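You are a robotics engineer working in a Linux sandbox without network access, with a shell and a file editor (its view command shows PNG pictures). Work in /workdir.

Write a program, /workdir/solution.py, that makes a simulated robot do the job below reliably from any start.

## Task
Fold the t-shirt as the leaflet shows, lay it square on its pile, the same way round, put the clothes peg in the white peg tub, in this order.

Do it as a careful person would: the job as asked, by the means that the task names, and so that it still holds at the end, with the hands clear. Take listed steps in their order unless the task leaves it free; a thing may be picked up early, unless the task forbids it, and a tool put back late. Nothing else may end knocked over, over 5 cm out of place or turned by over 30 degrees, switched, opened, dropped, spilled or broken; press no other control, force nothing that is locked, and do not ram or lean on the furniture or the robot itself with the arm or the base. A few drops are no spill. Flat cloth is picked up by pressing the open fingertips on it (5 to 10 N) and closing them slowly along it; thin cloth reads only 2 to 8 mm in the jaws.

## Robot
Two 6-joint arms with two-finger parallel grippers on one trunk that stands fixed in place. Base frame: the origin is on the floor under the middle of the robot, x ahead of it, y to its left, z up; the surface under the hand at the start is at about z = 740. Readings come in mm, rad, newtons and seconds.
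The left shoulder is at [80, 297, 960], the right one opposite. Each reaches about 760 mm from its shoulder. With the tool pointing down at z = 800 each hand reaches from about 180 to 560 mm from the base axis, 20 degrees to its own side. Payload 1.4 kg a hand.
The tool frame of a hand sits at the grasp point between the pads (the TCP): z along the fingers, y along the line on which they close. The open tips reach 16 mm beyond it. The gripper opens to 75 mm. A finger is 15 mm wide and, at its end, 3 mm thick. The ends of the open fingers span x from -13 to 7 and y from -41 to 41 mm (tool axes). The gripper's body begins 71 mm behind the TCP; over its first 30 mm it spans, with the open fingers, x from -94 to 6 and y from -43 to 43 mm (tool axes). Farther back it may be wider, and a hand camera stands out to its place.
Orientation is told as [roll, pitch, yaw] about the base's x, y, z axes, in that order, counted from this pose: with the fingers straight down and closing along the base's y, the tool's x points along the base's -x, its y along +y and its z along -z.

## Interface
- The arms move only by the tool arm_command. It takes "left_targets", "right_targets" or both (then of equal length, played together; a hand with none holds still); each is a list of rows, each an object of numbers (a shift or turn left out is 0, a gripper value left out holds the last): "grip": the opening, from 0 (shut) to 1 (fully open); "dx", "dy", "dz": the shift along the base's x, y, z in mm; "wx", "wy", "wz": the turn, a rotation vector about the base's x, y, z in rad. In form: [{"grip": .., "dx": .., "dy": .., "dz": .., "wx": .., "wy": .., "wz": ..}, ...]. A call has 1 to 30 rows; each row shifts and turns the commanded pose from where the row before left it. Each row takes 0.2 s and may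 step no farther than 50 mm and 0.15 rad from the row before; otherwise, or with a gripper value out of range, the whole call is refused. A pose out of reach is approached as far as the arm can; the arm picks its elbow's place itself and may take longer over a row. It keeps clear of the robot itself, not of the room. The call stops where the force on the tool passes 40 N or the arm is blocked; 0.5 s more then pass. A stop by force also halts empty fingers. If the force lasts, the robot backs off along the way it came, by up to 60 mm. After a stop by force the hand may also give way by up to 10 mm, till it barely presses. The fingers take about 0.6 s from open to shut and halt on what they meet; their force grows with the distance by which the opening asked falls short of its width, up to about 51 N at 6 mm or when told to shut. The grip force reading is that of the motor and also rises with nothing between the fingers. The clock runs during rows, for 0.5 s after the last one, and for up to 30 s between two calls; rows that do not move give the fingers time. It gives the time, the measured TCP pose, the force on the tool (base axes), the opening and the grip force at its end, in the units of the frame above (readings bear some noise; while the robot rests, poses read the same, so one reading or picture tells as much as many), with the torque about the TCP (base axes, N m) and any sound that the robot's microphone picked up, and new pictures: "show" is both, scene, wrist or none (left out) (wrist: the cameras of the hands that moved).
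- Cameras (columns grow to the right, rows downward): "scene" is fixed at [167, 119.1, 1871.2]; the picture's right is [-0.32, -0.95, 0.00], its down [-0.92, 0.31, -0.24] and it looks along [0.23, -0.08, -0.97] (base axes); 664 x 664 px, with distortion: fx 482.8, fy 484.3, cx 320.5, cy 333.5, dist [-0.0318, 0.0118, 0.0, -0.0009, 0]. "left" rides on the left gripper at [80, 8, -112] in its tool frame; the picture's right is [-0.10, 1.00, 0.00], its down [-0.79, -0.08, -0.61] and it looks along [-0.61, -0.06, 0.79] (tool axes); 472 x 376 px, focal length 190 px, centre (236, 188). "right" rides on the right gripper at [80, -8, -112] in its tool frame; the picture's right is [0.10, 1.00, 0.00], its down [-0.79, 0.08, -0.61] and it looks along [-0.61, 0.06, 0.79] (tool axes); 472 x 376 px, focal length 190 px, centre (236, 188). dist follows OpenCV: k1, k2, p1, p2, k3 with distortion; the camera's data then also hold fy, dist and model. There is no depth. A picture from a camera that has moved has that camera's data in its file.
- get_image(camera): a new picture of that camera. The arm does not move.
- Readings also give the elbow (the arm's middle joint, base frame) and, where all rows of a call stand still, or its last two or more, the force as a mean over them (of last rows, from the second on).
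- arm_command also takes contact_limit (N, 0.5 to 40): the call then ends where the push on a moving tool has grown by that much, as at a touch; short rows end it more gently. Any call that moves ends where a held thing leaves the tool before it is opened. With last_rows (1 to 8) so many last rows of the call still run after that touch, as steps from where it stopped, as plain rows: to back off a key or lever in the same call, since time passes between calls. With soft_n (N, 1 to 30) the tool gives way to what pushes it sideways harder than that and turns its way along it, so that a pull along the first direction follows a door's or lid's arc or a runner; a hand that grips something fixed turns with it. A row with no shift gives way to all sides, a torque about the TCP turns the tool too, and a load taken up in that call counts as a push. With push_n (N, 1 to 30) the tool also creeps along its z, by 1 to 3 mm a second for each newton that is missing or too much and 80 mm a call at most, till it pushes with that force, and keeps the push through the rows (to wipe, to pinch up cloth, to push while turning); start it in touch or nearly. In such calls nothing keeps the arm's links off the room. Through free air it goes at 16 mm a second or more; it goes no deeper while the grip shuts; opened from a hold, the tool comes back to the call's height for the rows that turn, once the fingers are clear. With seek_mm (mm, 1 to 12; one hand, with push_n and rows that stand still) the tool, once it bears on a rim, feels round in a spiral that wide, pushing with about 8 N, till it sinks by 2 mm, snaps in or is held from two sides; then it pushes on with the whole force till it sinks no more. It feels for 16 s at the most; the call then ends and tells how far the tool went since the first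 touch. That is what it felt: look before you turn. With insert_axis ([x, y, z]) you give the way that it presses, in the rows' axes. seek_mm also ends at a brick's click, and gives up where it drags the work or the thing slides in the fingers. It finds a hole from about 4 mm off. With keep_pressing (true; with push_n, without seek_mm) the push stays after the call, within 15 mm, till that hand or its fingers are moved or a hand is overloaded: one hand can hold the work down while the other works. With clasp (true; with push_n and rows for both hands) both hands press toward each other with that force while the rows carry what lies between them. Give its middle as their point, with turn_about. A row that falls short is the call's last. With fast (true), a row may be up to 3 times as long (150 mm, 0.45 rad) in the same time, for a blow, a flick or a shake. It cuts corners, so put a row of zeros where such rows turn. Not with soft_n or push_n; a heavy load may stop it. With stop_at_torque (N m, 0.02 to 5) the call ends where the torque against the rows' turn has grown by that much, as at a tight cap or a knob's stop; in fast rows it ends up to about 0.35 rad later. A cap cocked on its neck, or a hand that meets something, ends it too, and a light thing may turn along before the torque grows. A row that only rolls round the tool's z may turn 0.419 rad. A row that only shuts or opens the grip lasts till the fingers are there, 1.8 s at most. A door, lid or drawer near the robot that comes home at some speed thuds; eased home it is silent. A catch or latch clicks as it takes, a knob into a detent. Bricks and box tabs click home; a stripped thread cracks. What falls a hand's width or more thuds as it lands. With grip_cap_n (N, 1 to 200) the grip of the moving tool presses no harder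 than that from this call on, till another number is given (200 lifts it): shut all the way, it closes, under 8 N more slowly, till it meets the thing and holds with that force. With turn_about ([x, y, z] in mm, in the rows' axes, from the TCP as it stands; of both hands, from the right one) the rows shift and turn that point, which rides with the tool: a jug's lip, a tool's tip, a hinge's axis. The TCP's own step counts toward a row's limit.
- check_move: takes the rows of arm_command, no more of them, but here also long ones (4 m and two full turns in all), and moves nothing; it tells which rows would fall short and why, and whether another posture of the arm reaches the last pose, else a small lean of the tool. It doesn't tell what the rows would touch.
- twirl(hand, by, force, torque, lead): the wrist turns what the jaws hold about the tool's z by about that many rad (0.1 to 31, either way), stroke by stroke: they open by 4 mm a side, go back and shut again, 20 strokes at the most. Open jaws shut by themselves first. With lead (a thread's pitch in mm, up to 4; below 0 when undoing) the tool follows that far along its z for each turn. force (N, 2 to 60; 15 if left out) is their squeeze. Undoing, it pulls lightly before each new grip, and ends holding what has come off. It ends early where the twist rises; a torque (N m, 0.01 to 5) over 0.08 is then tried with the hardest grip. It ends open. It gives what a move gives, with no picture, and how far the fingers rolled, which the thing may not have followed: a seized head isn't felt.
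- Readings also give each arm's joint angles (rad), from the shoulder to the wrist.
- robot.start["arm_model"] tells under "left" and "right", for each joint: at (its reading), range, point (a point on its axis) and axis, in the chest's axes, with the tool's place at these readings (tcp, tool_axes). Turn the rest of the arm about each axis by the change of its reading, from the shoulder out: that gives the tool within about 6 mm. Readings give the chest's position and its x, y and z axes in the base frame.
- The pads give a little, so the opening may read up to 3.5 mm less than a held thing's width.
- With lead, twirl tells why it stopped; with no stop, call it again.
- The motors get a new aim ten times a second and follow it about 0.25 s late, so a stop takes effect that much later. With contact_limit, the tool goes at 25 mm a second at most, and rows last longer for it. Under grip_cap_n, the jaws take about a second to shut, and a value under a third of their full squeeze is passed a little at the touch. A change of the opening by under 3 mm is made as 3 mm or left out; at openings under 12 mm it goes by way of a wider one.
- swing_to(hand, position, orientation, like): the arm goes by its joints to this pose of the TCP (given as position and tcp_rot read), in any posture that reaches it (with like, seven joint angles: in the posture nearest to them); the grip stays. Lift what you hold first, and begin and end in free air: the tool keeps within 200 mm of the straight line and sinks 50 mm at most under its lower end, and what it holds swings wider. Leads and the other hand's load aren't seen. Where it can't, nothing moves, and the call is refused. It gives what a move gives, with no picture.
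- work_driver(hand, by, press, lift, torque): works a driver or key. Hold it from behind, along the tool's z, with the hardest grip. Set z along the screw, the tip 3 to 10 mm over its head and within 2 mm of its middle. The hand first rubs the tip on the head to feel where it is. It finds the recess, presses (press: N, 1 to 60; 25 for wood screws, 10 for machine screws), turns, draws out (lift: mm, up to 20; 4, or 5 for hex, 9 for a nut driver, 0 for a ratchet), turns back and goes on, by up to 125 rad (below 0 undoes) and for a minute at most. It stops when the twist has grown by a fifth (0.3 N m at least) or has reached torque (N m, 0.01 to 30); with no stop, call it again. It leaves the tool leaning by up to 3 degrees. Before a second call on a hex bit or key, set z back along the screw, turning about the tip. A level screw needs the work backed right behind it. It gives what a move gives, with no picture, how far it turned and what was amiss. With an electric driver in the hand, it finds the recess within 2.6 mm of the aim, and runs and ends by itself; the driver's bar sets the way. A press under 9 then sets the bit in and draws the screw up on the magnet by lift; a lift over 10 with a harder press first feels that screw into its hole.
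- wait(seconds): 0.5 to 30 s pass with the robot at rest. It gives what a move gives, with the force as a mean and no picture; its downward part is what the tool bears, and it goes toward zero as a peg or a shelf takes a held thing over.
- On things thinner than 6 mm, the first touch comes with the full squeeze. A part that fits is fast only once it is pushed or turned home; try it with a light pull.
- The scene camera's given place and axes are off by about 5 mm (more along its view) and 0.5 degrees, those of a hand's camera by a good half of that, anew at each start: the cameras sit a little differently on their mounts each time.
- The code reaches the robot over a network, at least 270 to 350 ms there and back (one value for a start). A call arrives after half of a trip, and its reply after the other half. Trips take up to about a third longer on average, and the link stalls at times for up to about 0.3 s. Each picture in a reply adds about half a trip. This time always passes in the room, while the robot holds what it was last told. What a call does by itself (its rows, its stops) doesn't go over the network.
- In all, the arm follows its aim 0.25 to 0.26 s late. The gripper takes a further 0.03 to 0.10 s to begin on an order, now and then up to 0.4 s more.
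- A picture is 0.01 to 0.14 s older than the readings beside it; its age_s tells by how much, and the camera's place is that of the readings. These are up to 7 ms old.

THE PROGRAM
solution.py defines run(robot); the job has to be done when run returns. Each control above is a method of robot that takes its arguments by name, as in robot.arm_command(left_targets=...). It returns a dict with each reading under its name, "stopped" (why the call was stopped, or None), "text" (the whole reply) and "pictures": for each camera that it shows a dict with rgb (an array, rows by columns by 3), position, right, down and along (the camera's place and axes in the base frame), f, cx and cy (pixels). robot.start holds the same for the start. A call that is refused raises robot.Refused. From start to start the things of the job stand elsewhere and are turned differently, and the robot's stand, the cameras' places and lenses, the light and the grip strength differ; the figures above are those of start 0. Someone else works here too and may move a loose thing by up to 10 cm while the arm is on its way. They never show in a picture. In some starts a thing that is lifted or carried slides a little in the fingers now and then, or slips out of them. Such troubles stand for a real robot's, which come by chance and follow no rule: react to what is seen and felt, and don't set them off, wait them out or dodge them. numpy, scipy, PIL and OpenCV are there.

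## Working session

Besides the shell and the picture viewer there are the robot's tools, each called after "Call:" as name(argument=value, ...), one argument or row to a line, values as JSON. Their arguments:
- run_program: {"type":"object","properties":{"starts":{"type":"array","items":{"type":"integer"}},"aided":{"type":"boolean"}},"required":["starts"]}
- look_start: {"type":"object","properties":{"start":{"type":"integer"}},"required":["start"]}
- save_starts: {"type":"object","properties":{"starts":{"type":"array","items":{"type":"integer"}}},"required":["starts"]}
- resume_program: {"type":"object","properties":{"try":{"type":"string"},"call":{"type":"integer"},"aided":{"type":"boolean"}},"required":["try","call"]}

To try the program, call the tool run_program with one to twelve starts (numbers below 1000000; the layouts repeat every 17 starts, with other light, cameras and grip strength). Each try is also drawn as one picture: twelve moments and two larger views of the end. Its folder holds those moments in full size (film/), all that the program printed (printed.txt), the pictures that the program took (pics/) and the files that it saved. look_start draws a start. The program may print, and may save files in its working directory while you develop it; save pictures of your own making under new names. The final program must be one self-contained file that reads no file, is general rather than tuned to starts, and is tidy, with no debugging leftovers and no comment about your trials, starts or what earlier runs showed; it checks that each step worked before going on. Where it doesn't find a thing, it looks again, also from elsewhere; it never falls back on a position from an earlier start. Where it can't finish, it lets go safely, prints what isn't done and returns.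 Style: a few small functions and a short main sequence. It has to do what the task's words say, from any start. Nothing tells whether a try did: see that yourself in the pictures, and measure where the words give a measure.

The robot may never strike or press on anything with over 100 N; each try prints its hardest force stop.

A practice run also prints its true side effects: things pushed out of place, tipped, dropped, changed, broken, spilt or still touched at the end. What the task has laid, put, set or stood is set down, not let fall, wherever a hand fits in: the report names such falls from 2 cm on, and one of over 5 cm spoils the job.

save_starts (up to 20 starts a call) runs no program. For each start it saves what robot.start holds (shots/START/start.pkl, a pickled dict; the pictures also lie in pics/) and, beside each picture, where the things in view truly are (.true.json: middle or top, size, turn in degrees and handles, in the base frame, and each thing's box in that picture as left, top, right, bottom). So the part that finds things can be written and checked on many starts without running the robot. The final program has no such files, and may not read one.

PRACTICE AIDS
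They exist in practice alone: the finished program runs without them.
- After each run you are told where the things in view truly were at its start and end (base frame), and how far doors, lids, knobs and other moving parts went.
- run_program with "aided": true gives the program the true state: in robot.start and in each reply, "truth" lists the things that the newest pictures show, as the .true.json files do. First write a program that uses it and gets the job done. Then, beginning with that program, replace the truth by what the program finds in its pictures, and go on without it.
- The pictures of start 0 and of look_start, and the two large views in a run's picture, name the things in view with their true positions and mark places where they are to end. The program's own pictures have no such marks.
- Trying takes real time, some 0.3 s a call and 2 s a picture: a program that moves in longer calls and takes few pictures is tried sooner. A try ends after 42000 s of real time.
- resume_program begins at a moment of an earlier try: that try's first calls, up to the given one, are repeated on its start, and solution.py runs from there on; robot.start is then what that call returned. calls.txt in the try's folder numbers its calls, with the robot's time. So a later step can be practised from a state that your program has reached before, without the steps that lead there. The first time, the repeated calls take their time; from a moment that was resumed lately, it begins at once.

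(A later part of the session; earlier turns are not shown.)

```bash
cd /workdir; cat src/c_shirt.py
```

```text
# ---------------------------------------------------------------- folding

def flip_in(body, arm, shirt, fold, lying, point, out, bite, peak, least, lift=0):
    """Pinch a point of the shirt's edge, whose part lies in the given frame, and turn it over the fold line."""
    inner, inward = point - bite * out, -arm.side * shirt.axes[1]
    place = lying.world(inner)
    end = at(shirt.world((inner[0], arm.side * (2 * fold + 8) - inner[1])), TABLE + 12 + lift)
    first, last = lying.heading + bearing(out) - arm.side * 90, shirt.heading - bearing(out) + arm.side * 90
    tilt = arm.tilt_for([end + at(30 * inward, 10)], last, least)
    start = arm.tilt_for([at(lying.world(point), height) for height in (CLOTH, CLOTH + 60)], first, max(least, tilt - 20))
    put_aside(body, *(other for other in body.arms if other is not arm))
    pinch(body, {arm: (place, out @ lying.axes, hand_axes(first, start))}, bite + 4)
    body.move({arm: arch(arm, end, hand_axes(last, max(tilt, start - 10)), peak * (abs(inner[1]) - fold))}, step=40, settle=True)
    held = arm.holds(0.8)
    let_go(body, {arm: inward}, 25, 26 if lift else 30, 15 if lift else 12)
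    return held


def find_sleeve(body, arm, shirt):
    """The frame in which the pattern's sleeve lies on the real one, which the first flip has drawn along."""
    side = arm.side
    guess = Frame(Frame(shirt.world((305, side * 225)), shirt.heading + side * 10).world((-340, -side * 245)), shirt.heading + side * 10)
    outline = outline_of(look(body, {arm: (at(shirt.world((330, side * 225)), TABLE + 170), 0, -5)}))
    return refit(guess, (SLEEVE * [1, side])[::side], outline)[0]


def fold_side(body, arm, shirt, fold):
    """Turn one side in along v = fold: first by its lower edge, then by the cuff of its sleeve."""
    mirror = np.array([1, arm.side])
    edge = (shirt, (60, 182) * mirror, (0, 1) * mirror)
    cuff = ((376, 281) - 35 * unit(32)) * mirror, unit(122) * mirror
    if not (any(flip_in(body, arm, shirt, fold, *edge, bite, 0.7, -25) for bite in (36, 40, 44))
            and any(flip_in(body, arm, shirt, fold, find_sleeve(body, arm, shirt), *cuff, bite, 0.8, 0, 6 * (arm.side < 0))
                    for bite in (35, 39, 43))):
        raise Trouble(f'the {arm.name} side of the t-shirt could not be picked up')


def measure_strip(body, strip, length=480):
    """The middle and size of the shirt with both sides in."""
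    views = look_at(body, strip, -150, tilt=-12) + look_at(body, strip, min(90, 520 - strip.origin[0]))
    strip, size, seen = fit_box(strip, (length, WIDTH), outline_of(views, 16))
    if seen < 0.4 or abs(size[1] - WIDTH) > 35:
        raise Trouble('the sides of the t-shirt did not stay in')
    return strip, size


def fold_sides(body, shirt):
    """Sides and sleeves in; the second fold makes up for where the first has come to lie."""
    fold_side(body, body.left, shirt, WIDTH / 2 - 1)
    views = look_at(body, shirt, 90, tilt=-12) + look_at(body, shirt, 330)
    shirt, _ = refit(shirt, SHIRT[len(HALF_SHIRT) - 5:], outline_of(views))
    places, facing = outline_of(views, 12)
    across = shirt.local(places)[facing @ shirt.axes[1] > 0.8, 1]
    edge = np.median(np.r_[WIDTH / 2, across[np.abs(across - WIDTH / 2) < 35]])
    fold_side(body, body.right, shirt, np.clip(WIDTH - 1 - edge, WIDTH / 2 - 6, WIDTH / 2 + 6))
    return measure_strip(body, Frame(shirt.world((240, 0)), shirt.heading))


def make_room(body, strip, size):
    """Slide the strip to where both hands can work at its hem."""
    hem = strip.world((-size[0] / 2, 0))
    shift = np.array([max(HEM_X - hem[0], 0), min(10 - hem[1], -15)])
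    if shift[0] < 10 and shift[1] > -25:
        return strip, size
    aims = {}
    for arm in body.arms:
        tip, heading = at(strip.world((40, arm.side * 78)), TABLE + 5), -arm.side * 35
        aims[arm] = Goal(tip, hand_axes(heading, arm.tilt_for([tip + at(shift, 0), tip + 60 * UP], heading, 20)), 0.25)
    hover(body, aims, TABLE + 18)
    body.move({arm: [aim, Goal(push=4), Goal(push=4), Goal(aim.tip + at(shift, 0), push=4), Goal(push=4),
                     Goal(aim.tip + at(shift, 15)), Goal(aim.tip + at(shift, 55))] for arm, aim in aims.items()}, step=18)
    return measure_strip(body, Frame(strip.origin + shift, strip.heading), size[0])


def pinch_end(body, end, corners, bite, lean, thickness, push, least):
    """Pinch both corners of an end, deeper each time, till the jaws hold that much cloth; tells how deep.

    The end's frame points into the cloth; corners gives each hand its v, its heading from that frame's, and its tilt.
    """
    body.travel({arm: Goal(at(end.world((50, 1.3 * v)), TABLE + 150), hand_axes(end.heading + heading, tilt))
                 for arm, (v, heading, tilt) in corners.items()})
    empty, bites = body.arms, {}
    for more in 0, 4, 8:
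        bites.update({arm: bite + more for arm in empty})
        spots = {arm: (end.world((bites[arm], v)), -end.axes[0], hand_axes(end.heading + heading, tilt, -np.sign(heading) * (lean + more / 4)))
                 for arm, (v, heading, tilt) in corners.items() if arm in empty}
        pinch(body, spots, bite + 7 + thickness / 4 + 1.5 * more, thickness, push)
        body.move({arm: [Goal(arm.goal.tip + 10 * UP), Goal()] for arm in empty})
        empty = [arm for arm in empty if not arm.holds(0.8 if more else least)]
        if not empty:
            return bites
        let_go(body, {arm: -end.axes[0] for arm in empty}, 0, 30, 14)
    raise Trouble('the end of the t-shirt could not be picked up')


def holding(arm, frame, u, v, height, tilt, lean):
    """The goal of a hand that holds the hem at its side of a frame's middle line, with the nearer finger leaned down."""
    return Goal(at(frame.world((u, arm.side * v)), TABLE + height), hand_axes(frame.heading - arm.side * 90, tilt, arm.side * lean))


def fold_hem(body, strip, size):
    """Hem up to the collar.  Lifting the hem draws the collar nearer, so it is looked for on the way."""
    hem, v = Frame(strip.world((-size[0] / 2, 0)), strip.heading), size[1] / 2 - 26
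    tilts = {arm: 28 - arm.side * max(hem.origin[1] / 7, -12) for arm in body.arms}
    bites = pinch_end(body, hem, {arm: (arm.side * v, -arm.side * 90, tilts[arm]) for arm in body.arms}, HEM_BITE, HEM_LEAN, 2, HEM_PUSH, 2.4)
    back, v = 200 - hem.origin[0], v + 7
    way = (HEM_BITE, 60, 7), (back + 45, 170, 8), (back, 240, 15), (back + 90, 215, 8), (back + 180, 150, 0)
    body.move({arm: [holding(arm, hem, u, v, height, tilts[arm], lean) for u, height, lean in way] for arm in body.arms},
              step=38, show='wrist', settle=True)
    outline = outline_of(body.views())
    neck, seen = max((refit(Frame(hem.world((-drawn, 0)), hem.heading), NECK, outline) for drawn in (110, 150, 190, 230, 270)),
                     key=lambda fit: fit[1])
    if seen < 0.3 or not all(arm.holds(0.8) for arm in body.arms):
        raise Trouble('the hem could not be brought up to the collar')
    top = Frame(neck.world((490, 0)), hem.heading + np.degrees(hem.local(neck.world((490, 0)))[1] / 400))
    ways = {}
    for arm, bite in bites.items():
        lean = next((lean for lean in range(-15, 45, 5) if arm.reaches(*holding(arm, top, 35 - bite, v, 34, tilts[arm], lean)[:2])), 45)
        ways[arm] = [holding(arm, top, LAND - bite - ahead, v, height, tilts[arm], lean) for ahead, height in ((35, 74), (0, 24))]
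    body.move(ways, step=26, settle=True)
    let_go(body, {arm: top.axes[0] for arm in body.arms}, 35)
    return Frame(top.world((-120, 0)), top.heading)


# ---------------------------------------------------------------- from the table to the pile

def measure_pack(body, pack, spread=15):
    """The middle and size of the folded shirt on the table, and its outline."""
    views = []
    for u, tilt in (-70, -12), (40, -8), (-10, -12), (90, -8):
        views += look_at(body, Frame(pack.origin, 0), u, tilt=tilt)
        guess, score = spot(views, View.cloth_votes, box(240, WIDTH), pack.heading + np.arange(-spread, spread + 1, 5),
                            pack.origin[0] + [-110, 110], pack.origin[1] + [-110, 110], [TABLE + 8])
        outline = outline_of(views, 18)
        found, size, seen = fit_box(guess, (240, WIDTH), outline)
        if len(views) > 2 and score > 0.6 and seen > 0.6:
            return found, size
    raise Trouble('the folded t-shirt was not found')


def swivel(body, pack, target):
    """Press on the middle of the pack and turn it to the target, a little too far at first since it trails the hand."""
    arm = take_turn(body, pack.origin)
    angle = target.heading - pack.heading
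    angle += np.sign(angle) * TRAIL[int(abs(angle) > 90)]
    first = bearing(pack.origin - arm.base) - angle / 2
    start, finish = at(pack.origin, TABLE + 8), at(target.origin, TABLE + 8)
    hover(body, {arm: Goal(start, hand_axes(first, 0), 1.0)}, TABLE + 28)
    body.move({arm: [Goal(start), Goal(push=SPIN_PUSH / 2), Goal(push=SPIN_PUSH)]}, step=14)
    way = [Goal(start + share * (finish - start), hand_axes(first + share * angle, 0), None, SPIN_PUSH) for share in (0.25, 0.5, 0.75, 1)]
    body.move({arm: way + [Goal(None, hand_axes(first + angle - np.sign(angle) * UNTWIST, 0), None, SPIN_PUSH), Goal(finish + 12 * UP), Goal(finish + 90 * UP)]}, step=42)


def turn_round(body, pack):
    """Turn the pack on the table till its collar end is nearest, so that it lies the right way round once turned over."""
    y = min(15, pack.origin[1] + 90)
    target = Frame((365, y), -19 + y / 8)
    swivel(body, Frame(pack.origin, pack.heading + SPIN), target)
    for again in True, True, False:
        pack, size = measure_pack(body, target, 45)
        if abs(pack.heading - target.heading) < 15 and np.linalg.norm(pack.origin - target.origin) < 45:
            return pack, size
        if again:
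            swivel(body, pack, target)
    raise Trouble('the folded t-shirt could not be turned round')


def pile_in(views):
    pile, score = spot(views, View.cloth_votes, box(*PILE_SIZE), range(-30, 31, 5), (250, 500), (230, 640), [PILE - 8])
    return pile if score > 0.4 else None


def measure_pile(body, pile, top):
    """The middle and size of the pile's outline, and the frame of the print on its top, if that is seen."""
    put_aside(body, body.right)
    views = [view for u in (-45, 75) for view in look(body, {body.left: (at(pile.world((u, 0)), top + 215), 0, -8)})]
    pile, size, seen = fit_box(pile, PILE_SIZE, outline_of(views, 6, top - 12))
    places = grid(np.arange(-85, 60.0, 2), np.arange(-70, 70.0, 2), top)
    printed = views[0].sample(~views[0].blue(), np.dstack([pile.world(places[..., :2]), places[..., 2]])) > 0.5
    return pile, size, pile.world(np.median(places[printed, :2], axis=0)) if seen > 0.2 and printed.sum() > 300 else None


def find_pile(body):
    """The pile's frame, with u toward the collar, its size and the place of its print."""
    for places in [(290, 400), (300, 300)], [(300, 510), (400, 400), (240, 380)]:
        pile, size, printed = measure_pile(body, search(body, 'the pile', pile_in, places), PILE)
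        if printed is not None and pile.local(printed)[0] < -15 and np.abs(size - PILE_SIZE).max() < 25:
            return pile, size, printed
    raise Trouble('no pile with its collars away from the robot was found')


def stretched(arm, tip, heading, tilt, lean):
    """The goal at a place, with the hand turned toward the line of the arm no more than its reach needs.

    High up the hand leans, which only bends the cloth in its jaws; low down there is room for a tilt alone.
    """
    line, high = bearing(tip[:2] - arm.base), np.clip((tip[2] - PILE - 20) / 140, 0, 1)
    wanted = np.array([heading, tilt, lean])
    utmost = (1 - high) * np.array([line, 72, lean]) + high * np.array([heading, line - heading + 90, -100])
    for share in np.linspace(0, 1, 16):
        goal = Goal(tip, hand_axes(*wanted + share ** np.array([3, 2, 1]) * (utmost - wanted)))
        if arm.reaches(*goal[:2], 0.7):
            break
    return goal


def lay_on_pile(body, pack, size, pile):
    """Lift the pack by its fold and lay it on the pile from the far edge on, which turns it over."""
    tilts, v = dict(zip(body.arms, TILTS)), size[1] / 2 - INSET
    fold = Frame(pack.world((size[0] / 2, 0)), pack.heading + 180)
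    bites = pinch_end(body, fold, {arm: (-arm.side * v, -90, tilts[arm]) for arm in body.arms}, BITE, LEAN, 24, PUSH, 2.4)
    bite, v = np.mean(list(bites.values())), v + APART
    span, far = size[0] - bite, size[0] / 2 + AHEAD

    def carrying(arm, frame, u, v_shift, height, lean):
        heading = frame.heading if frame is pack or arm is body.left else max(frame.heading, 0)
        return stretched(arm, at(frame.world((u - (1 + arm.side) * TWIST, arm.side * v + v_shift)), height), heading + 90, tilts[arm], lean)

    def lead(frame, steps, **options):
        body.move({arm: [carrying(arm, frame, *step) for step in steps] for arm in body.arms}, **options)
        if not all(arm.holds(0.8) for arm in body.arms):
            raise Trouble('the t-shirt slipped out of the fingers')

    top = PILE + span + 42
    for short in range(0, 41, 2):                          # the far edge of the pile may be beyond the right hand
        over, aside = (far + OVER, 0) + short * unit(208)
        if body.right.reaches(*carrying(body.right, pile, over, aside, top - 30, -35)[:2], 0.46):
            break
    way = (8, TABLE + 50, 0), (40, TABLE + 130, -5), (85, TABLE + 205, -20), (95, top, -35)
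    lead(pack, [(span - size[0] / 2 - back, 0, height, lean) for back, height, lean in way], step=36)
    lead(pile, [(over - 4, aside, top, -35)] * 2, step=36)
    way = (0, 1.07 - SINK), (0.06, 0.93 - SINK), (0.38, 0.72 - SINK), (0.68, 0.48 - SINK / 2), (0.88, 0.26)
    lead(pile, [(over + back * (far - span - over), (1 - back) * aside, PILE + up * span, back * (END_LEAN + 35) - 35) for back, up in way],
         step=30, settle=True)
    for back, height in (7, LOW + 14), (0, LOW):
        lead(pile, [(far - span + back, 0, PILE + height, END_LEAN)], step=12, settle=True)
    room = min(arm.goal.tip[0] for arm in body.arms) - NEAREST
    let_go(body, {arm: -pile.axes[0] for arm in body.arms}, np.clip(room - 13, 0, RAKE), 26, RISE)
```

```bash
cd /workdir; cat src/d_peg.py src/e_main.py
```

```text
# ---------------------------------------------------------------- the peg

def peg_in(views, height=TABLE + 9):
    """The frame of the peg, along its length: a slim red patch that is not part of an orange one."""
    xs, ys = np.arange(150, 700, 1.5), np.arange(-600, 660, 1.5)
    for view in views:
        red, fiery = (np.uint8(view.sample(mask, grid(xs, ys, height)) > 0.5) for mask in (view.red(), view.fiery()))
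        count, labels = cv2.connectedComponents(cv2.dilate(red, np.ones((7, 7), np.uint8)))
        for label in range(1, count):
            rows, columns = np.nonzero(red * (labels == label))
            if len(rows) > max(150, 0.77 * fiery[labels == label].sum()):
                places = np.c_[xs[rows], ys[columns]]
                peg = Frame(places.mean(0), bearing(np.linalg.eigh(np.cov(places.T))[1][:, 1]))
                low, high = np.percentile(peg.local(places), [1, 99], axis=0)
                if 42 < high[0] - low[0] < 100 and 10 < high[1] - low[1] < 42:
                    return Frame(peg.world(((low[0] + high[0]) / 2, 0)), peg.heading)
    return None


def tub_in(views):
    """The frame of the white tub, along its length."""
    shape, heights = box(125, 85), [TABLE + 4, TABLE + 31]
    tub, _ = spot(views, View.white_votes, shape, range(0, 180, 10), (250, 690), (100, 650), heights)
    tub, score = spot(views, View.white_votes, shape, tub.heading + np.arange(-9, 10, 3),
                      tub.origin[0] + np.array([-12, 12]), tub.origin[1] + np.array([-12, 12]), heights, 2.0)
    return tub if score > TUB_SCORE else None


def white_around(view, peg):
    """Whether the peg lies within the tub, which then shows on all its sides."""
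    corners = box(96, 42)
    sides = peg.world(np.linspace(corners, np.roll(corners, 1, 0), 20))
    return view.sample(view.white(), np.dstack([sides, np.full(sides.shape[:2], TABLE + 9)])).mean(0).min() > 0.45


def pose_along(arm, thing, height):
    """The goal over a thing with the jaws across its length, leaning no more than the arm needs to reach it."""
    outward = bearing(thing.origin - arm.base)
    off = (thing.heading - outward + 90) % 180 - 90
    sideways = abs(off) > 40
    for slope in range(0, 41, 3):
        axes = hand_axes(outward + off, slope * (not sideways), -np.sign(off) * slope * sideways)
        if all(arm.reaches(at(thing.origin, height + above), axes) for above in (0, 60)):
            break
    return Goal(at(thing.origin, height), axes)


def pick_peg(body, peg):
    """Grip the peg with the nearer hand; tells that hand, or None if the peg is not in it."""
    arm = take_turn(body, peg.origin)
    aim = pose_along(arm, peg, TABLE + 5)
    body.travel({arm: Goal(aim.tip + 110 * UP, aim.axes, 0.65)}, show='wrist', settle=True)
    for height, show in (45, 'wrist'), (16, 'none'):
        peg = peg_in(body.views())
        if peg is None or np.linalg.norm(peg.origin - aim.tip[:2]) > 25:
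            return None
        aim = pose_along(arm, peg, TABLE + 5)
        body.move({arm: [Goal(aim.tip + (height + 12) * UP, aim.axes), Goal(aim.tip + height * UP)]}, step=20, show=show, settle=True)
    body.move({arm: [aim]}, step=8, settle=True)
    body.move({arm: [Goal(grip=0.0), Goal(), Goal(), Goal()]}, grip_cap_n=25)
    body.move({arm: [Goal(aim.tip + 50 * UP)]}, step=20)
    if arm.holds(8):
        return arm
    body.move({arm: [Goal(grip=0.65), Goal(aim.tip + 110 * UP)]})
    return None


def set_down(body, arm, aim):
    """Lower the peg till it rests, let go and back off."""
    hover(body, {arm: Goal(aim.tip, aim.axes, 0.0)}, aim.tip[2] - 4)
    body.move({arm: [aim, Goal(push=1.0), Goal(push=1.0)]}, step=8)
    body.move({arm: [Goal(None, None, (arm.width + 14) / 75), Goal(), Goal(aim.tip - 45 * aim.axes[:, 2]), Goal(aim.tip + 110 * UP)]}, step=20)


def find_tub(body):
    """The tub's frame, from close by if what the hand holds does not hide it."""
    tub = search(body, 'the peg tub', tub_in, [(420, 390), (440, 270), (400, 510), (330, 380), (440, 150)])
    close = tub_in(look_down(body, tub.origin - 125 * unit(bearing(tub.origin - body.left.base)), 225))
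    return tub if close is None else close


def tub_below(view, tub):
    """Whether white shows where the tub should be, and hardly any table."""
    places = grid(np.arange(-50, 51.0, 3), np.arange(-33, 34.0, 3), TABLE + 20)
    places[..., :2] = tub.world(places[..., :2])
    white, table = ((view.sample(mask, places) > 0.5).sum() for mask in (view.white(), view.wood() & ~view.white()))
    return white > 60 and white > 4 * table


def put_in_tub(body, tub):
    """Set the peg down in the tub, once a look from right above shows the tub in its place; tells that place."""
    arm = body.left
    for _ in range(3):
        aim = pose_along(arm, tub, TABLE + 8)
        body.travel({arm: Goal(aim.tip + 90 * UP, aim.axes)}, show='wrist', settle=True)
        if not arm.holds(8):
            return tub
        if tub_below(body.views()[0], tub):
            set_down(body, arm, aim)
            return tub
        tub = find_tub(body)
    raise Trouble('the peg tub does not stay in its place')


def stow_peg(body):
    """Put the peg in the tub, looking for it anew after each move.  The right hand sets it down where the left can take it."""
    places = [(340, -260), (320, -60), (300, -400), (320, 120), (450, 380), (480, -200), (480, 40), (280, 280)]
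    tub = find_tub(body)
    for _ in range(PEG_TRIES):
        peg = search(body, 'the clothes peg', peg_in, places)
        if white_around(body.views()[0], peg):
            return
        arm = pick_peg(body, peg)
        if arm is body.right:
            set_down(body, arm, pose_along(arm, Frame(HANDOVER, 0), TABLE + 5))
        elif arm is body.left:
            tub = put_in_tub(body, tub)
        last = (arm or body.nearer(peg.origin)).tip[:2]
        places.insert(0, last - 70 * unit(bearing(last - body.nearer(last).base)))
    raise Trouble('the clothes peg could not be put in the tub')


# ---------------------------------------------------------------- the job

def check_laid(body, pile, size, printed):
    """Look at the pile again, and tell if the shirt does not lie square on it."""
    whole, grown, now = measure_pile(body, pile, PILE + 20)
    if now is None:
        raise Trouble('the t-shirt does not lie face up on its pile')
    if np.any(np.abs(pile.local(whole.origin)) + (grown - size) / 2 > 20) or np.linalg.norm(now - printed) > 30:
        print('Not done: the t-shirt lies on its pile, but not square.')


def finish(body):
    """Set down whatever the hands still hold, let go, and take them clear."""
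    for arm in body.arms:
        if arm.holds(12):
            set_down(body, arm, pose_along(arm, Frame(HANDOVER, 0), TABLE + 5))
    full = [arm for arm in body.arms if arm.grip == 0]
    if full:
        body.move({arm: [Goal(at(arm.tip, (PILE if arm.tip[1] > 180 else TABLE) + 30))] for arm in full}, step=25)
        body.move({arm: [Goal(grip=0.5), Goal(), Goal(arm.tip + 80 * UP)] for arm in full})
    put_aside(body, *body.arms)


def run(robot):
    body = Body(robot)
    left_to_do = ['fold the t-shirt', 'lay it on its pile', 'put the peg in the tub']
    try:
        strip, size = fold_sides(body, survey(body))
        pack, _ = measure_pack(body, fold_hem(body, *make_room(body, strip, size)))
        left_to_do.pop(0)
        pack, size = turn_round(body, pack)
        pile, pile_size, printed = find_pile(body)
        lay_on_pile(body, pack, size, pile)
        check_laid(body, pile, pile_size, printed)
        left_to_do.pop(0)
        stow_peg(body)
    except (Trouble, robot.Refused) as trouble:
        print(f'Not done: {", ".join(left_to_do)} ({trouble}).')
    finish(body)
```

```bash
cd /workdir; cat dev/harness.py dev/h2.py dev/x7.py dev/build.py; echo -----; cat dev/pr.py; echo ----; cat dev/dr.sh; cat dev/ed.py; ls dev runs
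```

```text
# ================================================================ DEV HARNESS
import pickle, time, sys
np.set_printoptions(precision=1, suppress=True, linewidth=170)
LOG = []
_print = print
def print(*a):
    if 'DRY' in sys.argv[0].upper(): _print(*a); return
    with open('log.txt', 'a') as f: _print(*a, file=f)
_move = Body.move
def _logged(self, ways, step=36.0, show='none', settle=False, **options):
    who = getattr(_logged, 'who', None) or sys._getframe(1).f_code.co_name
    ok = _move(self, ways, step, show, settle, **options)
    r = self.reply
    LOG.append(dict(who=who, ok=ok, t=r['t'], T=time.time(), moved=[a.name for a in ways],
                    arms={a.name: dict(q=a.q, order=a.order, aim=a.aim, lag=a.lag, slack=a.slack, tip=a.tip, axes=a.axes, goal=tuple(a.goal), error=a.error) for a in self.arms},
                    scene_error=self.scene_error, rep={k: v for k, v in r.items() if k != 'pictures'},
                    pics={c: {k: v for k, v in p.items() if k != 'rgb'} for c, p in r['pictures'].items()}))
    for a in ways:
        print(f"{len(LOG):3d} {who[:9]:9s} t={r['t']:.1f} T={time.time()%1e5:.0f} {a.name[0]} tip", a.tip, 'miss', a.tip - a.goal.tip, 'F', r[a.name + '_contact_force'], 'w', a.width, a.squeeze, '' if ok else 'NOT OK')
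    odd = [l for l in r['text'].split('\n') if any(w in l for w in ('stopped', 'reach', 'leant', 'sound', 'struck', 'thud'))]
    if odd: print('    !!', ' | '.join(odd)[:400])
    pickle.dump(LOG, open('log.pkl', 'wb'))
    return ok
Body.move = _logged
def note(k, v):
    LOG[-1].setdefault('notes', {})[k] = v; pickle.dump(LOG, open('log.pkl', 'wb'))
def true_shirt(reply):
    return ([t for t in reply.get('truth', []) if 'club' in t['name']] or [t for e in LOG[::-1] for t in e['rep'].get('truth', []) if 'club' in t['name']] or [None])[0]
def which(robot):
    p = np.array(robot.start['pictures']['scene']['position'])
    return min(CAMS, key=lambda k: np.abs(CAMS[k] - p).sum())
def stage(body, frame, u0, u1, w=104):
    if type(body.robot).__name__ == 'Fake':
        body.robot.paint([frame.world([(u0, -w), (u1, -w), (u1, w), (u0, w)])])
        true_shirt(body.robot.start)['neck'] = list(frame.world((u1, 0)))
def wrap(name, after=None, before=None):
    f = globals()[name]
    def g(*a, **k):
        if before: before(*a, **k)
        r = f(*a, **k)
        if after: after(r, *a, **k)
        return r
    globals()[name] = g
def truth_of(body, word):
    for rep in [e['rep'] for e in LOG[::-1]] + [body.robot.start]:
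        t = [t for t in rep.get('truth', []) if word in t['name']]
        if t: return max(t, key=lambda t: (t.get('centre') or t['top'])[2])
def tell(body):
    t = true_shirt(body.reply)
    if t: print('   truth', [np.array(t[k]).astype(int).tolist() for k in ('corners', 'top_z', 'neck', 'own_corners') if k in t])
FAKE = lambda body: type(body.robot).__name__ == 'Fake'
def _survey(shirt, body):
    global CONV, BODY, SHIRT0
    SHIRT0 = shirt; BODY = body; t0 = true_shirt(body.robot.start); print('shirt', shirt.origin, shirt.heading); note('shirt0', (shirt.origin, shirt.heading))
    if t0: T = Frame((t0['own_corners'][0][0], t0['neck'][1]), 0); CONV = lambda p: shirt.world(T.local(p))
wrap('survey', _survey)
def _found(word):
    def f(r, views, *a):
        t = truth_of(BODY, word)
        print('   see', word, r and (r.origin, round(r.heading, 1)), 'true', t and (CONV(t.get('centre') or t['top']), t['yaw']))
    return f
wrap('peg_in', _found('clothes')); wrap('tub_in', _found('peg tub')); wrap('pile_in', _found('folded'))
def _pile(r, body, pile, top):
    t = truth_of(body, 'folded'); print('   pile', r[0].origin, round(r[0].heading, 1), r[1], r[2], 'true', t and (CONV(t['centre']), t['yaw'] + 90)); note('pilefit', (r[0].origin, r[0].heading, r[1]))
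wrap('measure_pile', _pile)
def _strip(r, body, *a): print('   strip', r[0].origin, round(r[0].heading, 1), r[1]); note('strip', (r[0].origin, r[0].heading, r[1]))
wrap('measure_strip', _strip)
def _pack(r, body, *a): print('   pack', r[0].origin, round(r[0].heading, 1), r[1]); note('pack', (r[0].origin, r[0].heading, r[1])); tell(body)
wrap('measure_pack', _pack)
wrap('tub_below', lambda r, *a: print('   tub_below', r)); wrap('white_around', lambda r, *a: print('   white_around', r))
_spot = spot
def spot(*a, **k):
    r = _spot(*a, **k); print('     spot', a[1].__name__, r[0].origin, r[0].heading, round(r[1], 2)); return r
PILES = {0: (339, 411, 2), 1: (363, 326, 14), 2: (323, 381, -10), 3: (375, 496, -2), 4: (363, 389, 7), 5: (316, 416, -3), 6: (309, 500, 2), 7: (374, 308, 1), 8: (383, 349, 2),
         9: (369, 339, 6), 10: (319, 402, 4), 11: (378, 400, 2), 12: (360, 295, 8), 13: (378, 459, -2), 14: (333, 454, 9), 15: (316, 404, -7), 16: (359, 338, 7)}
WATCH = set()
_inner = Body.move
def _watched(self, ways, step=36.0, show='none', settle=False, **options):
    who = sys._getframe(1).f_code.co_name
    if show == 'none' and who in WATCH: show = 'both'
    _logged.who = who
    return _inner(self, ways, step, show, settle, **options)
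Body.move = _watched
def on_pile(body, pile, tag):
    put_aside(body, body.right)
    body.travel({body.left: Goal(np.array([330., 60, 1000]), hand_axes(-45, 0), 1.0)}, 950, show='scene', settle=True)
    t = truth_of(body, 'folded'); true = Frame(CONV(t['centre']), t['yaw'] + 90 + SHIRT0.heading) if t and t['centre'][2] > 760 else pile
    note('pile', (true.origin, true.heading)); note('tag', tag); s = true_shirt(body.reply)
    if 'corners' in s:
        c = true.local([CONV(p) for p in s['corners']]); print('   on pile', tag, 'middle', c.mean(0), 'corners', c.round().ravel(), 'top', s['top_z'], 'neck', true.local(CONV(s['neck'])), 'fit', true.local(pile.origin))
    else: print('   on pile', s)
VAR = {22: dict(RAKE=30, RISE=24), 26: dict(RAKE=30, RISE=24), 28: dict(RAKE=30, RISE=24, BITE=30), 37: dict(RAKE=30, RISE=24, BITE=30, INSET=14),
       40: dict(BITE=38, OVER=-14), 33: dict(BITE=30, OVER=4), 32: dict(BITE=38, OVER=-14)}
def pat(body, pile):
    for u, v in (-88, -25), (-88, 25):
        aim = Goal(at(pile.world((u, v)), PILE + 12), hand_axes(pile.heading, -10), 1.0)
        body.travel({body.left: Goal(aim.tip + 70 * UP, aim.axes, 1.0)}, PILE + 80)
        body.move({body.left: [aim, Goal(push=4), Goal(push=7), Goal(push=7)]}, step=20, show='wrist')
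def run(robot):
    n = which(robot); globals().update(VAR.get(n, {})); print('variant', n, VAR.get(n))
    global PEG_TRIES
    PEG_TRIES = 5
    body = Body(robot); shirt = survey(body)
    if FAKE(body):
        wrap('measure_strip', before=lambda b, s, *a: stage(b, s, -242, 242))
        wrap('measure_pack', before=lambda b, s, *a: stage(b, s, -118, 118))
    try:
        strip, size = fold_sides(body, shirt)
        strip, size = make_room(body, strip, size)
        if FAKE(body): body.robot.paint([Frame(strip.world((-242 - 188, 0)), 0).world(np.r_[NECK, [(250, -100), (250, 100)]])])
        WATCH.update({'pinch_end'})
        pack = fold_hem(body, strip, size)
        pack, size = measure_pack(body, pack)
        pack, size = turn_round(body, pack)
        pile, pile_size, printed = find_pile(body)
        WATCH.update({'pinch_end', 'pinch', 'lead', 'let_go'})
        lay_on_pile(body, pack, size, pile)
        WATCH.clear()
        if FAKE(body): body.robot.paint([])
        try: check_laid(body, pile, pile_size, printed)
        except Trouble as t: print('not done', t)
        on_pile(body, pile, 'laid')
    except Trouble as t:
        print('not done', t); finish(body)
    try: stow_peg(body)
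    except Trouble as t: print('not done', t)
    finish(body)
"build.py [experiment] : writes solution.py from src (+ harness + experiment)"
import sys,glob,pickle,os
s=''.join(open(f).read() for f in sorted(glob.glob('/workdir/src/[a-z]_*.py')))
if len(sys.argv)>1:
    s+=open('/workdir/dev/harness.py').read()
    cams={int(os.path.basename(d)):[round(float(x),1) for x in pickle.load(open(d+'/start.pkl','rb'))['pictures']['scene']['position']] for d in glob.glob('/workdir/shots/*')}
    s+=f'CAMS = {{k: np.array(v) for k, v in {cams}.items()}}\n'+''.join(open(f'/workdir/dev/{a}.py').read() for a in sys.argv[1:])
open('/workdir/solution.py','w').write(s)
-----
import sys;sys.path.insert(0,'/workdir/dev')
from off import *
PRINT=np.vstack([np.r_[[(0,0)],[corner+radius*unit(bearing(-corner)+angle) for radius in (21.5,17.5) for angle in range(0,361,15)]] for corner in box(53,55)]+[[(0,0)],box(26,20)[[0,1,2,3,0]]])
def print_votes(v): return 1.0*(~v.blue()&(v.rgb.sum(-1)>1.3*np.median(v.rgb.sum(-1)[v.blue()])))-v.blue()
for R in sys.argv[1:]:
 for d in dirs(R,None):
  L=load(d);cv=conv(d,L);P=[e['notes']['pilefit'] for e in L if 'pilefit' in e.get('notes',{})]
  K=[k for k,e in enumerate(L) if e['who']=='lead']
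  if not P or len(K)<4: continue
  P=Frame(*P[0][:2]);I=[i for i,e in enumerate(L) if 'pilefit' in e.get('notes',{})];print(R,d.split('start')[-1])
  for k in K[2:]+[I[-1]-1]:
    e=L[k]
    if 'left' not in e['pics']: continue
    v=[v for v in body_at(d,e).views() if v.arm and v.arm.name=='left'];c=P.world((-10,0))
    f,sc=spot(v,print_votes,PRINT,P.heading+np.arange(-18,19,2),c[0]+np.array([-50,50]),c[1]+np.array([-45,45]),[PILE+26],1.5)
    t=[t for t in e['rep'].get('truth',[]) if 'club' in t['name'] and 'neck' in t]
    h=[np.r_[P.local(e['arms'][a]['tip']),e['arms'][a]['tip'][2]-781] for a in('left','right')]
    print('   ',e['who'][:4],'hands',np.mean(h,0).round(),'print',P.local(f.origin).round(),'%3.0f'%(f.heading-P.heading),'score %.2f'%sc,'pred',P.local(f.world((140,0))).round(),'neck',np.r_[P.local(cv(t[0]['neck'])),t[0]['neck'][2]-781].round() if t else '', 'near',np.sort(P.local([cv(p) for p in t[0]['corners']])[:,0])[:2].round() if t else '')
----
#!/bin/bash
python /workdir/dev/dry.py "$@" 2>&1 | awk '/==|!!!|short|   q|REFUSED|Error|Trace|pack|strip|File|not done/{print;next} {split($0,a,"miss \\[");split(a[2],b,"]");n=split(b[1],c," ");m=0;for(i=1;i<=n;i++){v=c[i]<0?-c[i]:c[i];if(v>m)m=v}; if(m>6&&$2!="pinch"&&$2!="scoop"&&$2!="shove")print}' | cut -c1-170
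def sub(f,a,b):
    s=open(f).read(); assert s.count(a)==1,(f,a,s.count(a)); open(f,'w').write(s.replace(a,b))
def cut(f,a,z,b):
    s=open(f).read(); i=s.index(a); j=s.index(z,i) if z else len(s); open(f,'w').write(s[:i]+b+s[j:])
dev:
a_core_r012.py
air.py
air2.py
b_cloth_r012.py
bl.py
bl2.py
build.py
cal.pkl
dr.sh
dry.py
e1.py
e2.py
ed.py
fit0.py
fit1.py
fit2.py
fit3.py
fit4.py
fit5.py
flt.awk
fr2.py
fric.py
h2.py
harness.py
hl.py
hp.py
hq.py
k5.py
k6.py
kin.py
ld.py
lg.py
lib0.py
lib4.py
lp.py
moved.py
off.py
ov.py
ov2.py
pr.py
pr2.py
pv.py
pw.py
q1.py
raw.py
seq.py
sheet.py
sq.py
st.py
sv.py
t.py
tab.py
tcal.py
tr.py
util.py
wp.py
x1.py
x2.py
x3.py
x4.py
x5.py
x6.py
x7.py

runs:
002_start4
003_start1
004_start0
004_start1
004_start2
004_start4
005_start0
005_start1
005_start10
005_start11
005_start12
005_start2
005_start3
005_start5
005_start6
005_start7
005_start8
005_start9
006_start0
006_start1
006_start10
006_start11
006_start12
006_start2
006_start3
006_start5
006_start6
006_start7
006_start8
006_start9
007_start0
007_start1
007_start10
007_start11
007_start12
007_start2
007_start3
007_start5
007_start6
007_start7
007_start8
007_start9
008_start0
009_start11
010_start1
010_start12
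010_start15
010_start3
010_start6
011_start6
012_start0
012_start1
012_start10
012_start11
012_start12
012_start2
012_start3
012_start5
012_start6
012_start7
012_start8
012_start9
013_start0
013_start1
013_start10
013_start2
013_start3
013_start5
013_start6
013_start9
014_start0
014_start1
014_start10
014_start12
014_start2
014_start3
014_start4
014_start5
014_start6
014_start7
014_start8
014_start9
015_start1
015_start12
015_start14
015_start2
015_start3
015_start5
015_start6
015_start8
016_start0
016_start1
016_start12
016_start14
016_start2
016_start3
016_start4
016_start5
016_start6
016_start7
016_start8
016_start9
018_start20
018_start22
018_start23
018_start26
018_start27
018_start28
018_start30
018_start31
018_start32
018_start33
018_start37
018_start40
```

```bash
cd /workdir; cat dev/off.py dev/tab.py dev/hl.py dev/tr.py | head -220
```

```text
"offline namespace with the whole program"
import sys,glob;sys.path.insert(0,'/workdir/dev')
exec(''.join(open(f).read() for f in sorted(glob.glob('/workdir/src/[a-z]_*.py'))))
import pickle,util
from ov import load,dirs,top,sheet
np.set_printoptions(precision=1,suppress=True,linewidth=170)
class Rb:pass
def body_at(d,e,last=None):
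    i=int(d.split('start')[-1]);r=Rb();r.start=util.start(i if glob.glob(f'/workdir/shots/{i}') else i%17);b=Body(r);last=last or e
    for a in b.arms:a.error=last['arms'][a.name]['error'];a.read(e['rep'])
    b.scene_error=last['scene_error']
    b.reply=dict(e['rep'],pictures={c:dict(p,rgb=cv2.imread(p['file'])[:,:,::-1]) for c,p in e['pics'].items()})
    return b
def conv(d,L):
    i=int(d.split('start')[-1])%17;t0=util.truth(i)['blue club t-shirt'];sh=Frame(*[e['notes']['shirt0'] for e in L if 'shirt0' in e.get('notes',{})][0])
    T=Frame((t0['own_corners'][0][0],t0['neck'][1]),0);return lambda p:sh.world(T.local(p))
import sys,pickle,glob,numpy as np
np.set_printoptions(precision=1,suppress=True,linewidth=200)
R=sys.argv[1]
for d in sorted(glob.glob(f'/workdir/runs/{R}_start*'),key=lambda s:int(s.split('start')[-1])):
    L=pickle.load(open(d+'/log.pkl','rb'));out=[];side=[]
    for i,e in enumerate(L):
        if e['who']=='flip_in': side.append('%s%.1f'%(e['moved'][0][0],e['rep'][e['moved'][0]+'_gripper_width']))
        if e['who']=='fold_hem': break
        if e['who']=='pinch_end' and L[i-1]['who']=='pinch':
            p=L[i-1]
            for h in e['moved']:
                a=p['arms'][h];out.append('%s w%.1f/%.1f tip%s miss%s F%s%s'%(h[0],p['rep'][h+'_gripper_width'],e['rep'][h+'_gripper_width'],a['tip'].round().astype(int),(a['tip']-a['goal'][0]).round().astype(int),np.round(p['rep'][h+'_contact_force']).astype(int),'' if p['ok'] else ' STOP'))
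    print(d.split('_')[-1],' '.join(side));print('    '+'\n    '.join(out))
import sys,pickle,glob,numpy as np
for R in sys.argv[1:]:
  rows=[]
  for d in sorted(glob.glob(f'/workdir/runs/{R}_start*'),key=lambda s:int(s.split('start')[-1])):
    try:L=pickle.load(open(d+'/log.pkl','rb'))
    except Exception: continue
    stop=0
    for i,e in enumerate(L):
        if e['who']=='lead' : break
        if e['who']=='fold_hem' and L[i-1]['who']!='pinch' and L[i-1]['who']!='travel' and i>0 and any(x['who']=='pinch' for x in L[i-3:i]) : break
        if e['who']=='pinch' and len(e['moved'])==2 and not e['ok']: stop=1
        if e['who']=='pinch' and len(e['moved'])==2 and L[i+1]['who']!='pinch':
            for h in e['moved']:
                a=e['arms'][h];lean=np.degrees(np.arcsin(abs(a['goal'][1][2,1])))
                rows.append((round(lean),L[i+1]['rep'][h+'_gripper_width'],stop,round((a['tip']-a['goal'][0])[0])))
            break
  for l in sorted({r[0] for r in rows}):
    r=[x for x in rows if x[0]==l];print(R,'lean',l,'stops',sum(x[2] for x in r)//2,'/',len(r)//2,'w',sorted(x[1] for x in r),'missx',np.median([x[3] for x in r]))
"tr.py RUN [starts]: true neck etc. in the pile's frame during the lay"
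import sys;sys.path.insert(0,'/workdir/dev')
from off import *
for d in dirs(sys.argv[1],eval(sys.argv[2]) if len(sys.argv)>2 else None):
    L=load(d);cv=conv(d,L);P=[e['notes']['pilefit'] for e in L if 'pilefit' in e.get('notes',{})]
    if not P: continue
    P=Frame(*P[0][:2]);print(d.split('start')[-1]);k0=[k for k,e in enumerate(L) if e['who']=='lead'][0]
    f=lambda p:np.r_[P.local(cv(p)),p[2]-781].round().astype(int).tolist()
    for e in L[k0+1:]:
        if e['who'] not in('lead','let_go'): continue
        T=e['rep'].get('truth',[]);t=[t for t in T if 'club' in t['name']];p=[t for t in T if 'folded' in t['name'] and t['centre'][2]>760]
        print('  ',e['who'][:4],*[np.r_[P.local(e['arms'][a]['tip']),e['arms'][a]['tip'][2]-781].round().astype(int).tolist() for a in ('left','right')],
          *(['neck',f(t[0]['neck']),'hem',f(t[0]['own_corners'][0]),f(t[0]['own_corners'][1]),'top',t[0]['top_z']-781] if t and 'neck' in t[0] else []),*(['pile',f(p[0]['centre'])[:2],round(p[0]['yaw']+90-P.heading)] if p else []))
```

```bash
cd /workdir; python dev/tr.py 018 "[20,22,28,30,32,33]"; grep "on pile\|not done" runs/018*/log.txt | cut -c1-220
```

```text
20
   lead [81, 76, 241] [70, -107, 246] neck [112, -42, 27] hem [88, 35, 30] [108, -90, 51] top 255.0 pile [2, 4] 2
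   lead [-66, 86, 52] [-71, -98, 43] neck [112, -40, 2] hem [85, 31, 3] [89, -99, 3] top 65.0 pile [2, 4] 2
   lead [-79, 90, 30] [-73, -93, 44] neck [106, -36, 2] hem [83, 31, 3] [84, -99, 2] top 63.0 pile [2, 4] 2
   lead [-85, 93, 19] [-78, -91, 23] neck [105, -35, 2] hem [83, 31, 3] [84, -99, 2] top 45.0 pile [2, 4] 2
   let_ [-114, 109, 89] [-105, -98, 80] neck [104, -31, 2] hem [82, 33, 2] [84, -100, 2] top 39.0 pile [2, 4] 2
22
   lead [100, 87, 236] [108, -89, 236] neck [135, -10, 15] hem [101, 66, 29] [117, -59, 32] top 258.0 pile [3, 4] 1
   lead [-62, 84, 49] [-55, -90, 55] neck [134, -11, -22] hem [75, 57, 12] [101, -70, 8] top 78.0 pile [3, 4] 1
   lead [-77, 88, 29] [-70, -88, 31] neck [130, -14, -10] hem [64, 57, 12] [86, -70, 12] top 56.0 pile [3, 4] 1
   lead [-85, 89, 17] [-78, -85, 23] neck [128, -12, -3] hem [60, 59, 13] [80, -70, 14] top 47.0 pile [3, 4] 1
   let_ [-101, 101, 90] [-90, -92, 60] neck [128, -12, -5] hem [60, 59, 13] [82, -70, 12] top 37.0 pile [3, 4] 1
28
   lead [96, 88, 232] [102, -87, 242] neck [151, -22, 19] hem [112, 57, 27] [124, -43, 41] top 255.0 pile [3, 2] 2
   lead [-63, 86, 50] [-59, -87, 54] neck [140, -18, -30] hem [93, 57, 6] [98, -51, 11] top 71.0 pile [3, 2] 1
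   lead [-83, 88, 28] [-74, -90, 29] neck [136, -18, -16] hem [84, 56, 7] [89, -52, 12] top 48.0 pile [3, 2] 1
   lead [-88, 89, 16] [-80, -87, 21] neck [134, -18, -13] hem [82, 56, 6] [86, -51, 12] top 40.0 pile [3, 2] 1
   let_ [-131, 94, 95] [-129, -91, 93] neck [131, -19, -9] hem [82, 56, 6] [87, -51, 11] top 36.0 pile [3, 2] 1
30
   lead [98, 83, 231] [96, -88, 242] neck [141, -39, 32] hem [104, 40, 27] [108, -75, 53] top 254.0 pile [3, 4] 2
   lead [-71, 88, 47] [-66, -91, 37] neck [130, -31, -4] hem [94, 32, 7] [83, -82, 12] top 66.0 pile [3, 4] 2
   lead [-81, 88, 32] [-75, -90, 44] neck [118, -35, 2] hem [86, 28, 10] [69, -88, 10] top 73.0 pile [3, 4] 2
   lead [-87, 87, 17] [-81, -87, 20] neck [118, -35, 2] hem [85, 28, 10] [69, -88, 10] top 50.0 pile [3, 4] 2
   let_ [-112, 103, 90] [-109, -91, 80] neck [116, -35, 2] hem [85, 28, 10] [68, -88, 10] top 40.0 pile [3, 4] 2
32
   lead [87, 82, 225] [89, -88, 239] neck [101, -10, 27] hem [95, 48, 47] [90, -43, 42] top 257.0 pile [3, 6] 2
   lead [-69, 85, 49] [-62, -83, 60] neck [102, -2, 3] hem [73, 51, 13] [69, -43, 12] top 84.0 pile [3, 6] 2
   lead [-80, 84, 30] [-72, -83, 31] neck [98, -3, 3] hem [72, 51, 13] [66, -43, 11] top 60.0 pile [3, 6] 2
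   lead [-83, 86, 16] [-78, -77, 25] neck [97, -2, 4] hem [72, 51, 13] [66, -43, 11] top 51.0 pile [3, 6] 2
   let_ [-89, 86, 13] [-83, -81, 19] neck [97, -2, 3] hem [72, 51, 13] [66, -44, 11] top 47.0 pile [3, 6] 2
33
   lead [108, 87, 234] [116, -88, 236] neck [149, 3, 12] hem [115, 45, 23] [121, -68, 22] top 254.0 pile [6, 0] 1
   lead [-65, 85, 50] [-58, -88, 48] neck [137, -4, -13] hem [88, 40, 10] [97, -76, 2] top 73.0 pile [6, 0] 1
   lead [-81, 88, 29] [-74, -86, 35] neck [131, -3, -3] hem [77, 41, 13] [93, -78, 6] top 52.0 pile [6, 0] 1
   lead [-88, 89, 16] [-80, -84, 22] neck [126, 0, 1] hem [75, 44, 15] [91, -78, 8] top 39.0 pile [6, 0] 1
   let_ [-114, 96, 91] [-116, -86, 92] neck [124, -2, 2] hem [75, 43, 13] [89, -79, 8] top 39.0 pile [6, 0] 1
runs/018_start20/log.txt:not done the t-shirt does not lie face up on its pile
runs/018_start20/log.txt:   on pile laid middle [-16.  -13.3] corners [-112.  107. -130. -103.   77. -142.  101.   85.] top 820.0 neck [100.4 -37.5] fit [-2.4 -3.7]
runs/018_start22/log.txt:   on pile laid middle [ 4.1 -1.8] corners [ -99.  106. -110. -100.  107. -118.  118.  104.] top 818.0 neck [124.2 -19.5] fit [-3.  -4.1]
runs/018_start23/log.txt:   on pile laid middle [ -6.5 -14.8] corners [ 105.   85. -115.   92. -124. -118.  108. -119.] top 819.0 neck [111.4 -18.9] fit [-1.8 -9.6]
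runs/018_start26/log.txt:   on pile laid middle [-10.1  -2.5] corners [ 102.  111. -115.  106. -125. -101.   97. -125.] top 820.0 neck [118.4  -2.4] fit [-6.7 -1.5]
runs/018_start27/log.txt:   on pile laid middle [-2.4 -9.6] corners [ 110.   85. -112.  100. -117. -110.  109. -113.] top 818.0 neck [119.6 -10.4] fit [-5.3 -4.4]
runs/018_start28/log.txt:   on pile laid middle [  6.6 -11.1] corners [-105.  103. -115. -101.  113. -125.  133.   79.] top 817.0 neck [127.6 -23.2] fit [-2.8 -1.8]
runs/018_start30/log.txt:   on pile laid middle [-11.4 -11.2] corners [-111.  102. -132.  -95.   83. -131.  114.   79.] top 821.0 neck [111.6 -43.1] fit [-3.6 -4.2]
runs/018_start31/log.txt:not done the end of the t-shirt could not be picked up
runs/018_start32/log.txt:not done the t-shirt does not lie face up on its pile
runs/018_start32/log.txt:   on pile laid middle [-24.8  -3.3] corners [-135.   97. -141. -105.   85. -102.   92.   97.] top 812.0 neck [93.9 -9.6] fit [-3.3 -5.5]
runs/018_start33/log.txt:   on pile laid middle [ -7.  -10.2] corners [ 111.   91. -119.   93. -123. -102.  103. -123.] top 820.0 neck [117.5  -3.3] fit [-6.5  0.2]
runs/018_start37/log.txt:not done the end of the t-shirt could not be picked up
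runs/018_start37/log.txt:not done the clothes peg could not be put in the tub
runs/018_start40/log.txt:   on pile laid middle [-1.9 -3.2] corners [ 112.   93. -105.  106. -119. -100.  104. -112.] top 828.0 neck [121.4 -19.2] fit [-4.  -6.5]
```

```bash
cd /workdir; python dev/pr.py 018 | cut -c1-170
```

```text
018 20
    lead hands [-68.  -6.  47.] print [-15. -21.] -12 score 0.35 pred [122. -50.] neck [112. -40.   2.] near [-86. -67.]
    lead hands [-76.  -1.  37.] print [-22. -16.]  -8 score 0.35 pred [117. -35.] neck [106. -36.   2.] near [-86. -81.]
    lead hands [-81.   1.  21.] print [-23. -14.] -10 score 0.25 pred [115. -39.] neck [105. -35.   2.] near [-90. -87.]
    trav hands [ -56. -483.  226.] print [-25. -14.] -10 score 0.62 pred [113. -39.] neck [104. -31.   2.] near [-125. -113.]
018 22
    lead hands [-58.  -3.  52.] print [ 13. -15.]   0 score 0.51 pred [153. -15.] neck [134. -11. -22.] near [-72. -59.]
    lead hands [-74.   0.  30.] print [ -1. -11.]  -6 score 0.36 pred [139. -26.] neck [130. -14. -10.] near [-86. -71.]
    lead hands [-81.   2.  20.] print [-7. -9.]  -2 score 0.31 pred [133. -14.] neck [128. -12.  -3.] near [-94. -79.]
    trav hands [ -20. -440.  227.] print [ -5. -10.]  -4 score 0.76 pred [134. -20.] neck [128. -12.  -5.] near [-104.  -99.]
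018 23
    lead hands [-63.  -1.  53.] print [ -2. -17.]   0 score 0.40 pred [138. -17.] neck [127.  -9.  -5.] near [-77. -66.]
    lead hands [-75.  -1.  31.] print [-12. -13.]   0 score 0.35 pred [128. -13.] neck [120.  -6.   1.] near [-88. -81.]
    lead hands [-83.   1.  25.] print [-20. -12.]   0 score 0.32 pred [120. -12.] neck [113.  -7.   2.] near [-95. -93.]
    trav hands [ -65. -476.  226.] print [-18. -16.]   0 score 0.70 pred [122. -16.] neck [113.  -8.   2.] near [-121. -114.]
018 26
    lead hands [-58.   0.  50.] print [ 7. -1.]  -2 score 0.41 pred [147.  -6.] neck [136.   4. -16.] near [-69. -63.]
    lead hands [-73.   2.  34.] print [-8. -2.]  -2 score 0.36 pred [132.  -7.] neck [129.   1.  -4.] near [-85. -77.]
    lead hands [-82.   1.  18.] print [-15.  -1.]  -2 score 0.33 pred [125.  -6.] neck [126.   0.  -1.] near [-90. -82.]
    trav hands [-114. -391.  225.] print [-13.   0.]   0 score 0.68 pred [127.   0.] neck [125.   1.   0.] near [-117. -110.]
018 27
    lead hands [-56.  -1.  56.] print [-2. -3.]  -4 score 0.47 pred [138. -13.] neck [134.  -2. -11.] near [-74. -71.]
    lead hands [-74.   1.  34.] print [-14.  -4.]  -2 score 0.44 pred [126.  -9.] neck [127.  -3.   0.] near [-91. -85.]
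    lead hands [-82.   2.  20.] print [-18.  -4.]  -4 score 0.38 pred [121. -14.] neck [125.  -4.   2.] near [-97. -97.]
    trav hands [ -78. -423.  225.] print [-15.  -6.]  -2 score 0.60 pred [125. -11.] neck [125.  -4.   2.] near [-110. -109.]
018 28
    lead hands [-61.  -1.  52.] print [23. -9.]  -8 score 0.43 pred [161. -28.] neck [140. -18. -30.] near [-67. -62.]
    lead hands [-78.  -1.  29.] print [ 5. -7.]  -6 score 0.44 pred [144. -22.] neck [136. -18. -16.] near [-86. -82.]
    lead hands [-84.   1.  18.] print [-1. -7.]  -6 score 0.37 pred [138. -22.] neck [134. -18. -13.] near [-93. -86.]
    trav hands [ -79. -433.  230.] print [-1. -9.]  -6 score 0.76 pred [138. -24.] neck [131. -19.  -9.] near [-110. -105.]
018 30
    lead hands [-68.  -2.  42.] print [ -2. -13.] -10 score 0.40 pred [136. -37.] neck [130. -31.  -4.] near [-83. -71.]
    lead hands [-78.  -1.  38.] print [-13. -14.] -10 score 0.35 pred [125. -38.] neck [118. -35.   2.] near [-86. -82.]
    lead hands [-84.   0.  19.] print [-16. -12.] -10 score 0.31 pred [122. -37.] neck [118. -35.   2.] near [-90. -87.]
    trav hands [ -56. -465.  226.] print [-15. -17.] -10 score 0.70 pred [122. -41.] neck [116. -35.   2.] near [-125. -110.]
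018 32
    lead hands [-66.   1.  55.] print [-28.  -6.]  -4 score 0.33 pred [112. -16.] neck [102.  -2.   3.] near [-82. -73.]
    lead hands [-76.   1.  31.] print [-36.  -4.]  -8 score 0.27 pred [103. -23.] neck [98. -3.  3.] near [-93. -83.]
    lead hands [-81.   5.  21.] print [-39.   0.]  -8 score 0.28 pred [ 99. -19.] neck [97. -2.  4.] near [-98. -88.]
    trav hands [  13. -432.  231.] print [-37.  -3.]  -4 score 0.66 pred [102. -12.] neck [97. -2.  3.] near [-136. -134.]
018 33
    lead hands [-61.  -2.  49.] print [ 4. -3.]  -4 score 0.44 pred [144. -13.] neck [137.  -4. -13.] near [-74. -73.]
    lead hands [-78.   1.  32.] print [-9. -2.]  -2 score 0.39 pred [131.  -6.] neck [131.  -3.  -3.] near [-89. -79.]
    lead hands [-84.   2.  19.] print [-15.   1.]  -2 score 0.38 pred [125.  -4.] neck [126.  -0.   1.] near [-90. -86.]
    trav hands [-120. -390.  226.] print [-17.  -1.]  -2 score 0.72 pred [123.  -6.] neck [124.  -2.   2.] near [-116. -113.]
018 40
    lead hands [-59.  -4.  48.] print [ 7. -9.]  -4 score 0.46 pred [147. -19.] neck [135. -10. -16.] near [-69. -68.]
    lead hands [-73.  -1.  36.] print [-6. -6.]  -2 score 0.38 pred [134. -11.] neck [127. -11.  -2.] near [-78. -74.]
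    lead hands [-79.   1.  23.] print [-11.  -4.]  -2 score 0.34 pred [129.  -9.] neck [125. -10.   0.] near [-81. -79.]
    trav hands [ -62. -476.  229.] print [-8. -6.]  -6 score 0.65 pred [132. -21.] neck [126. -12.   1.] near [-114. -102.]
```

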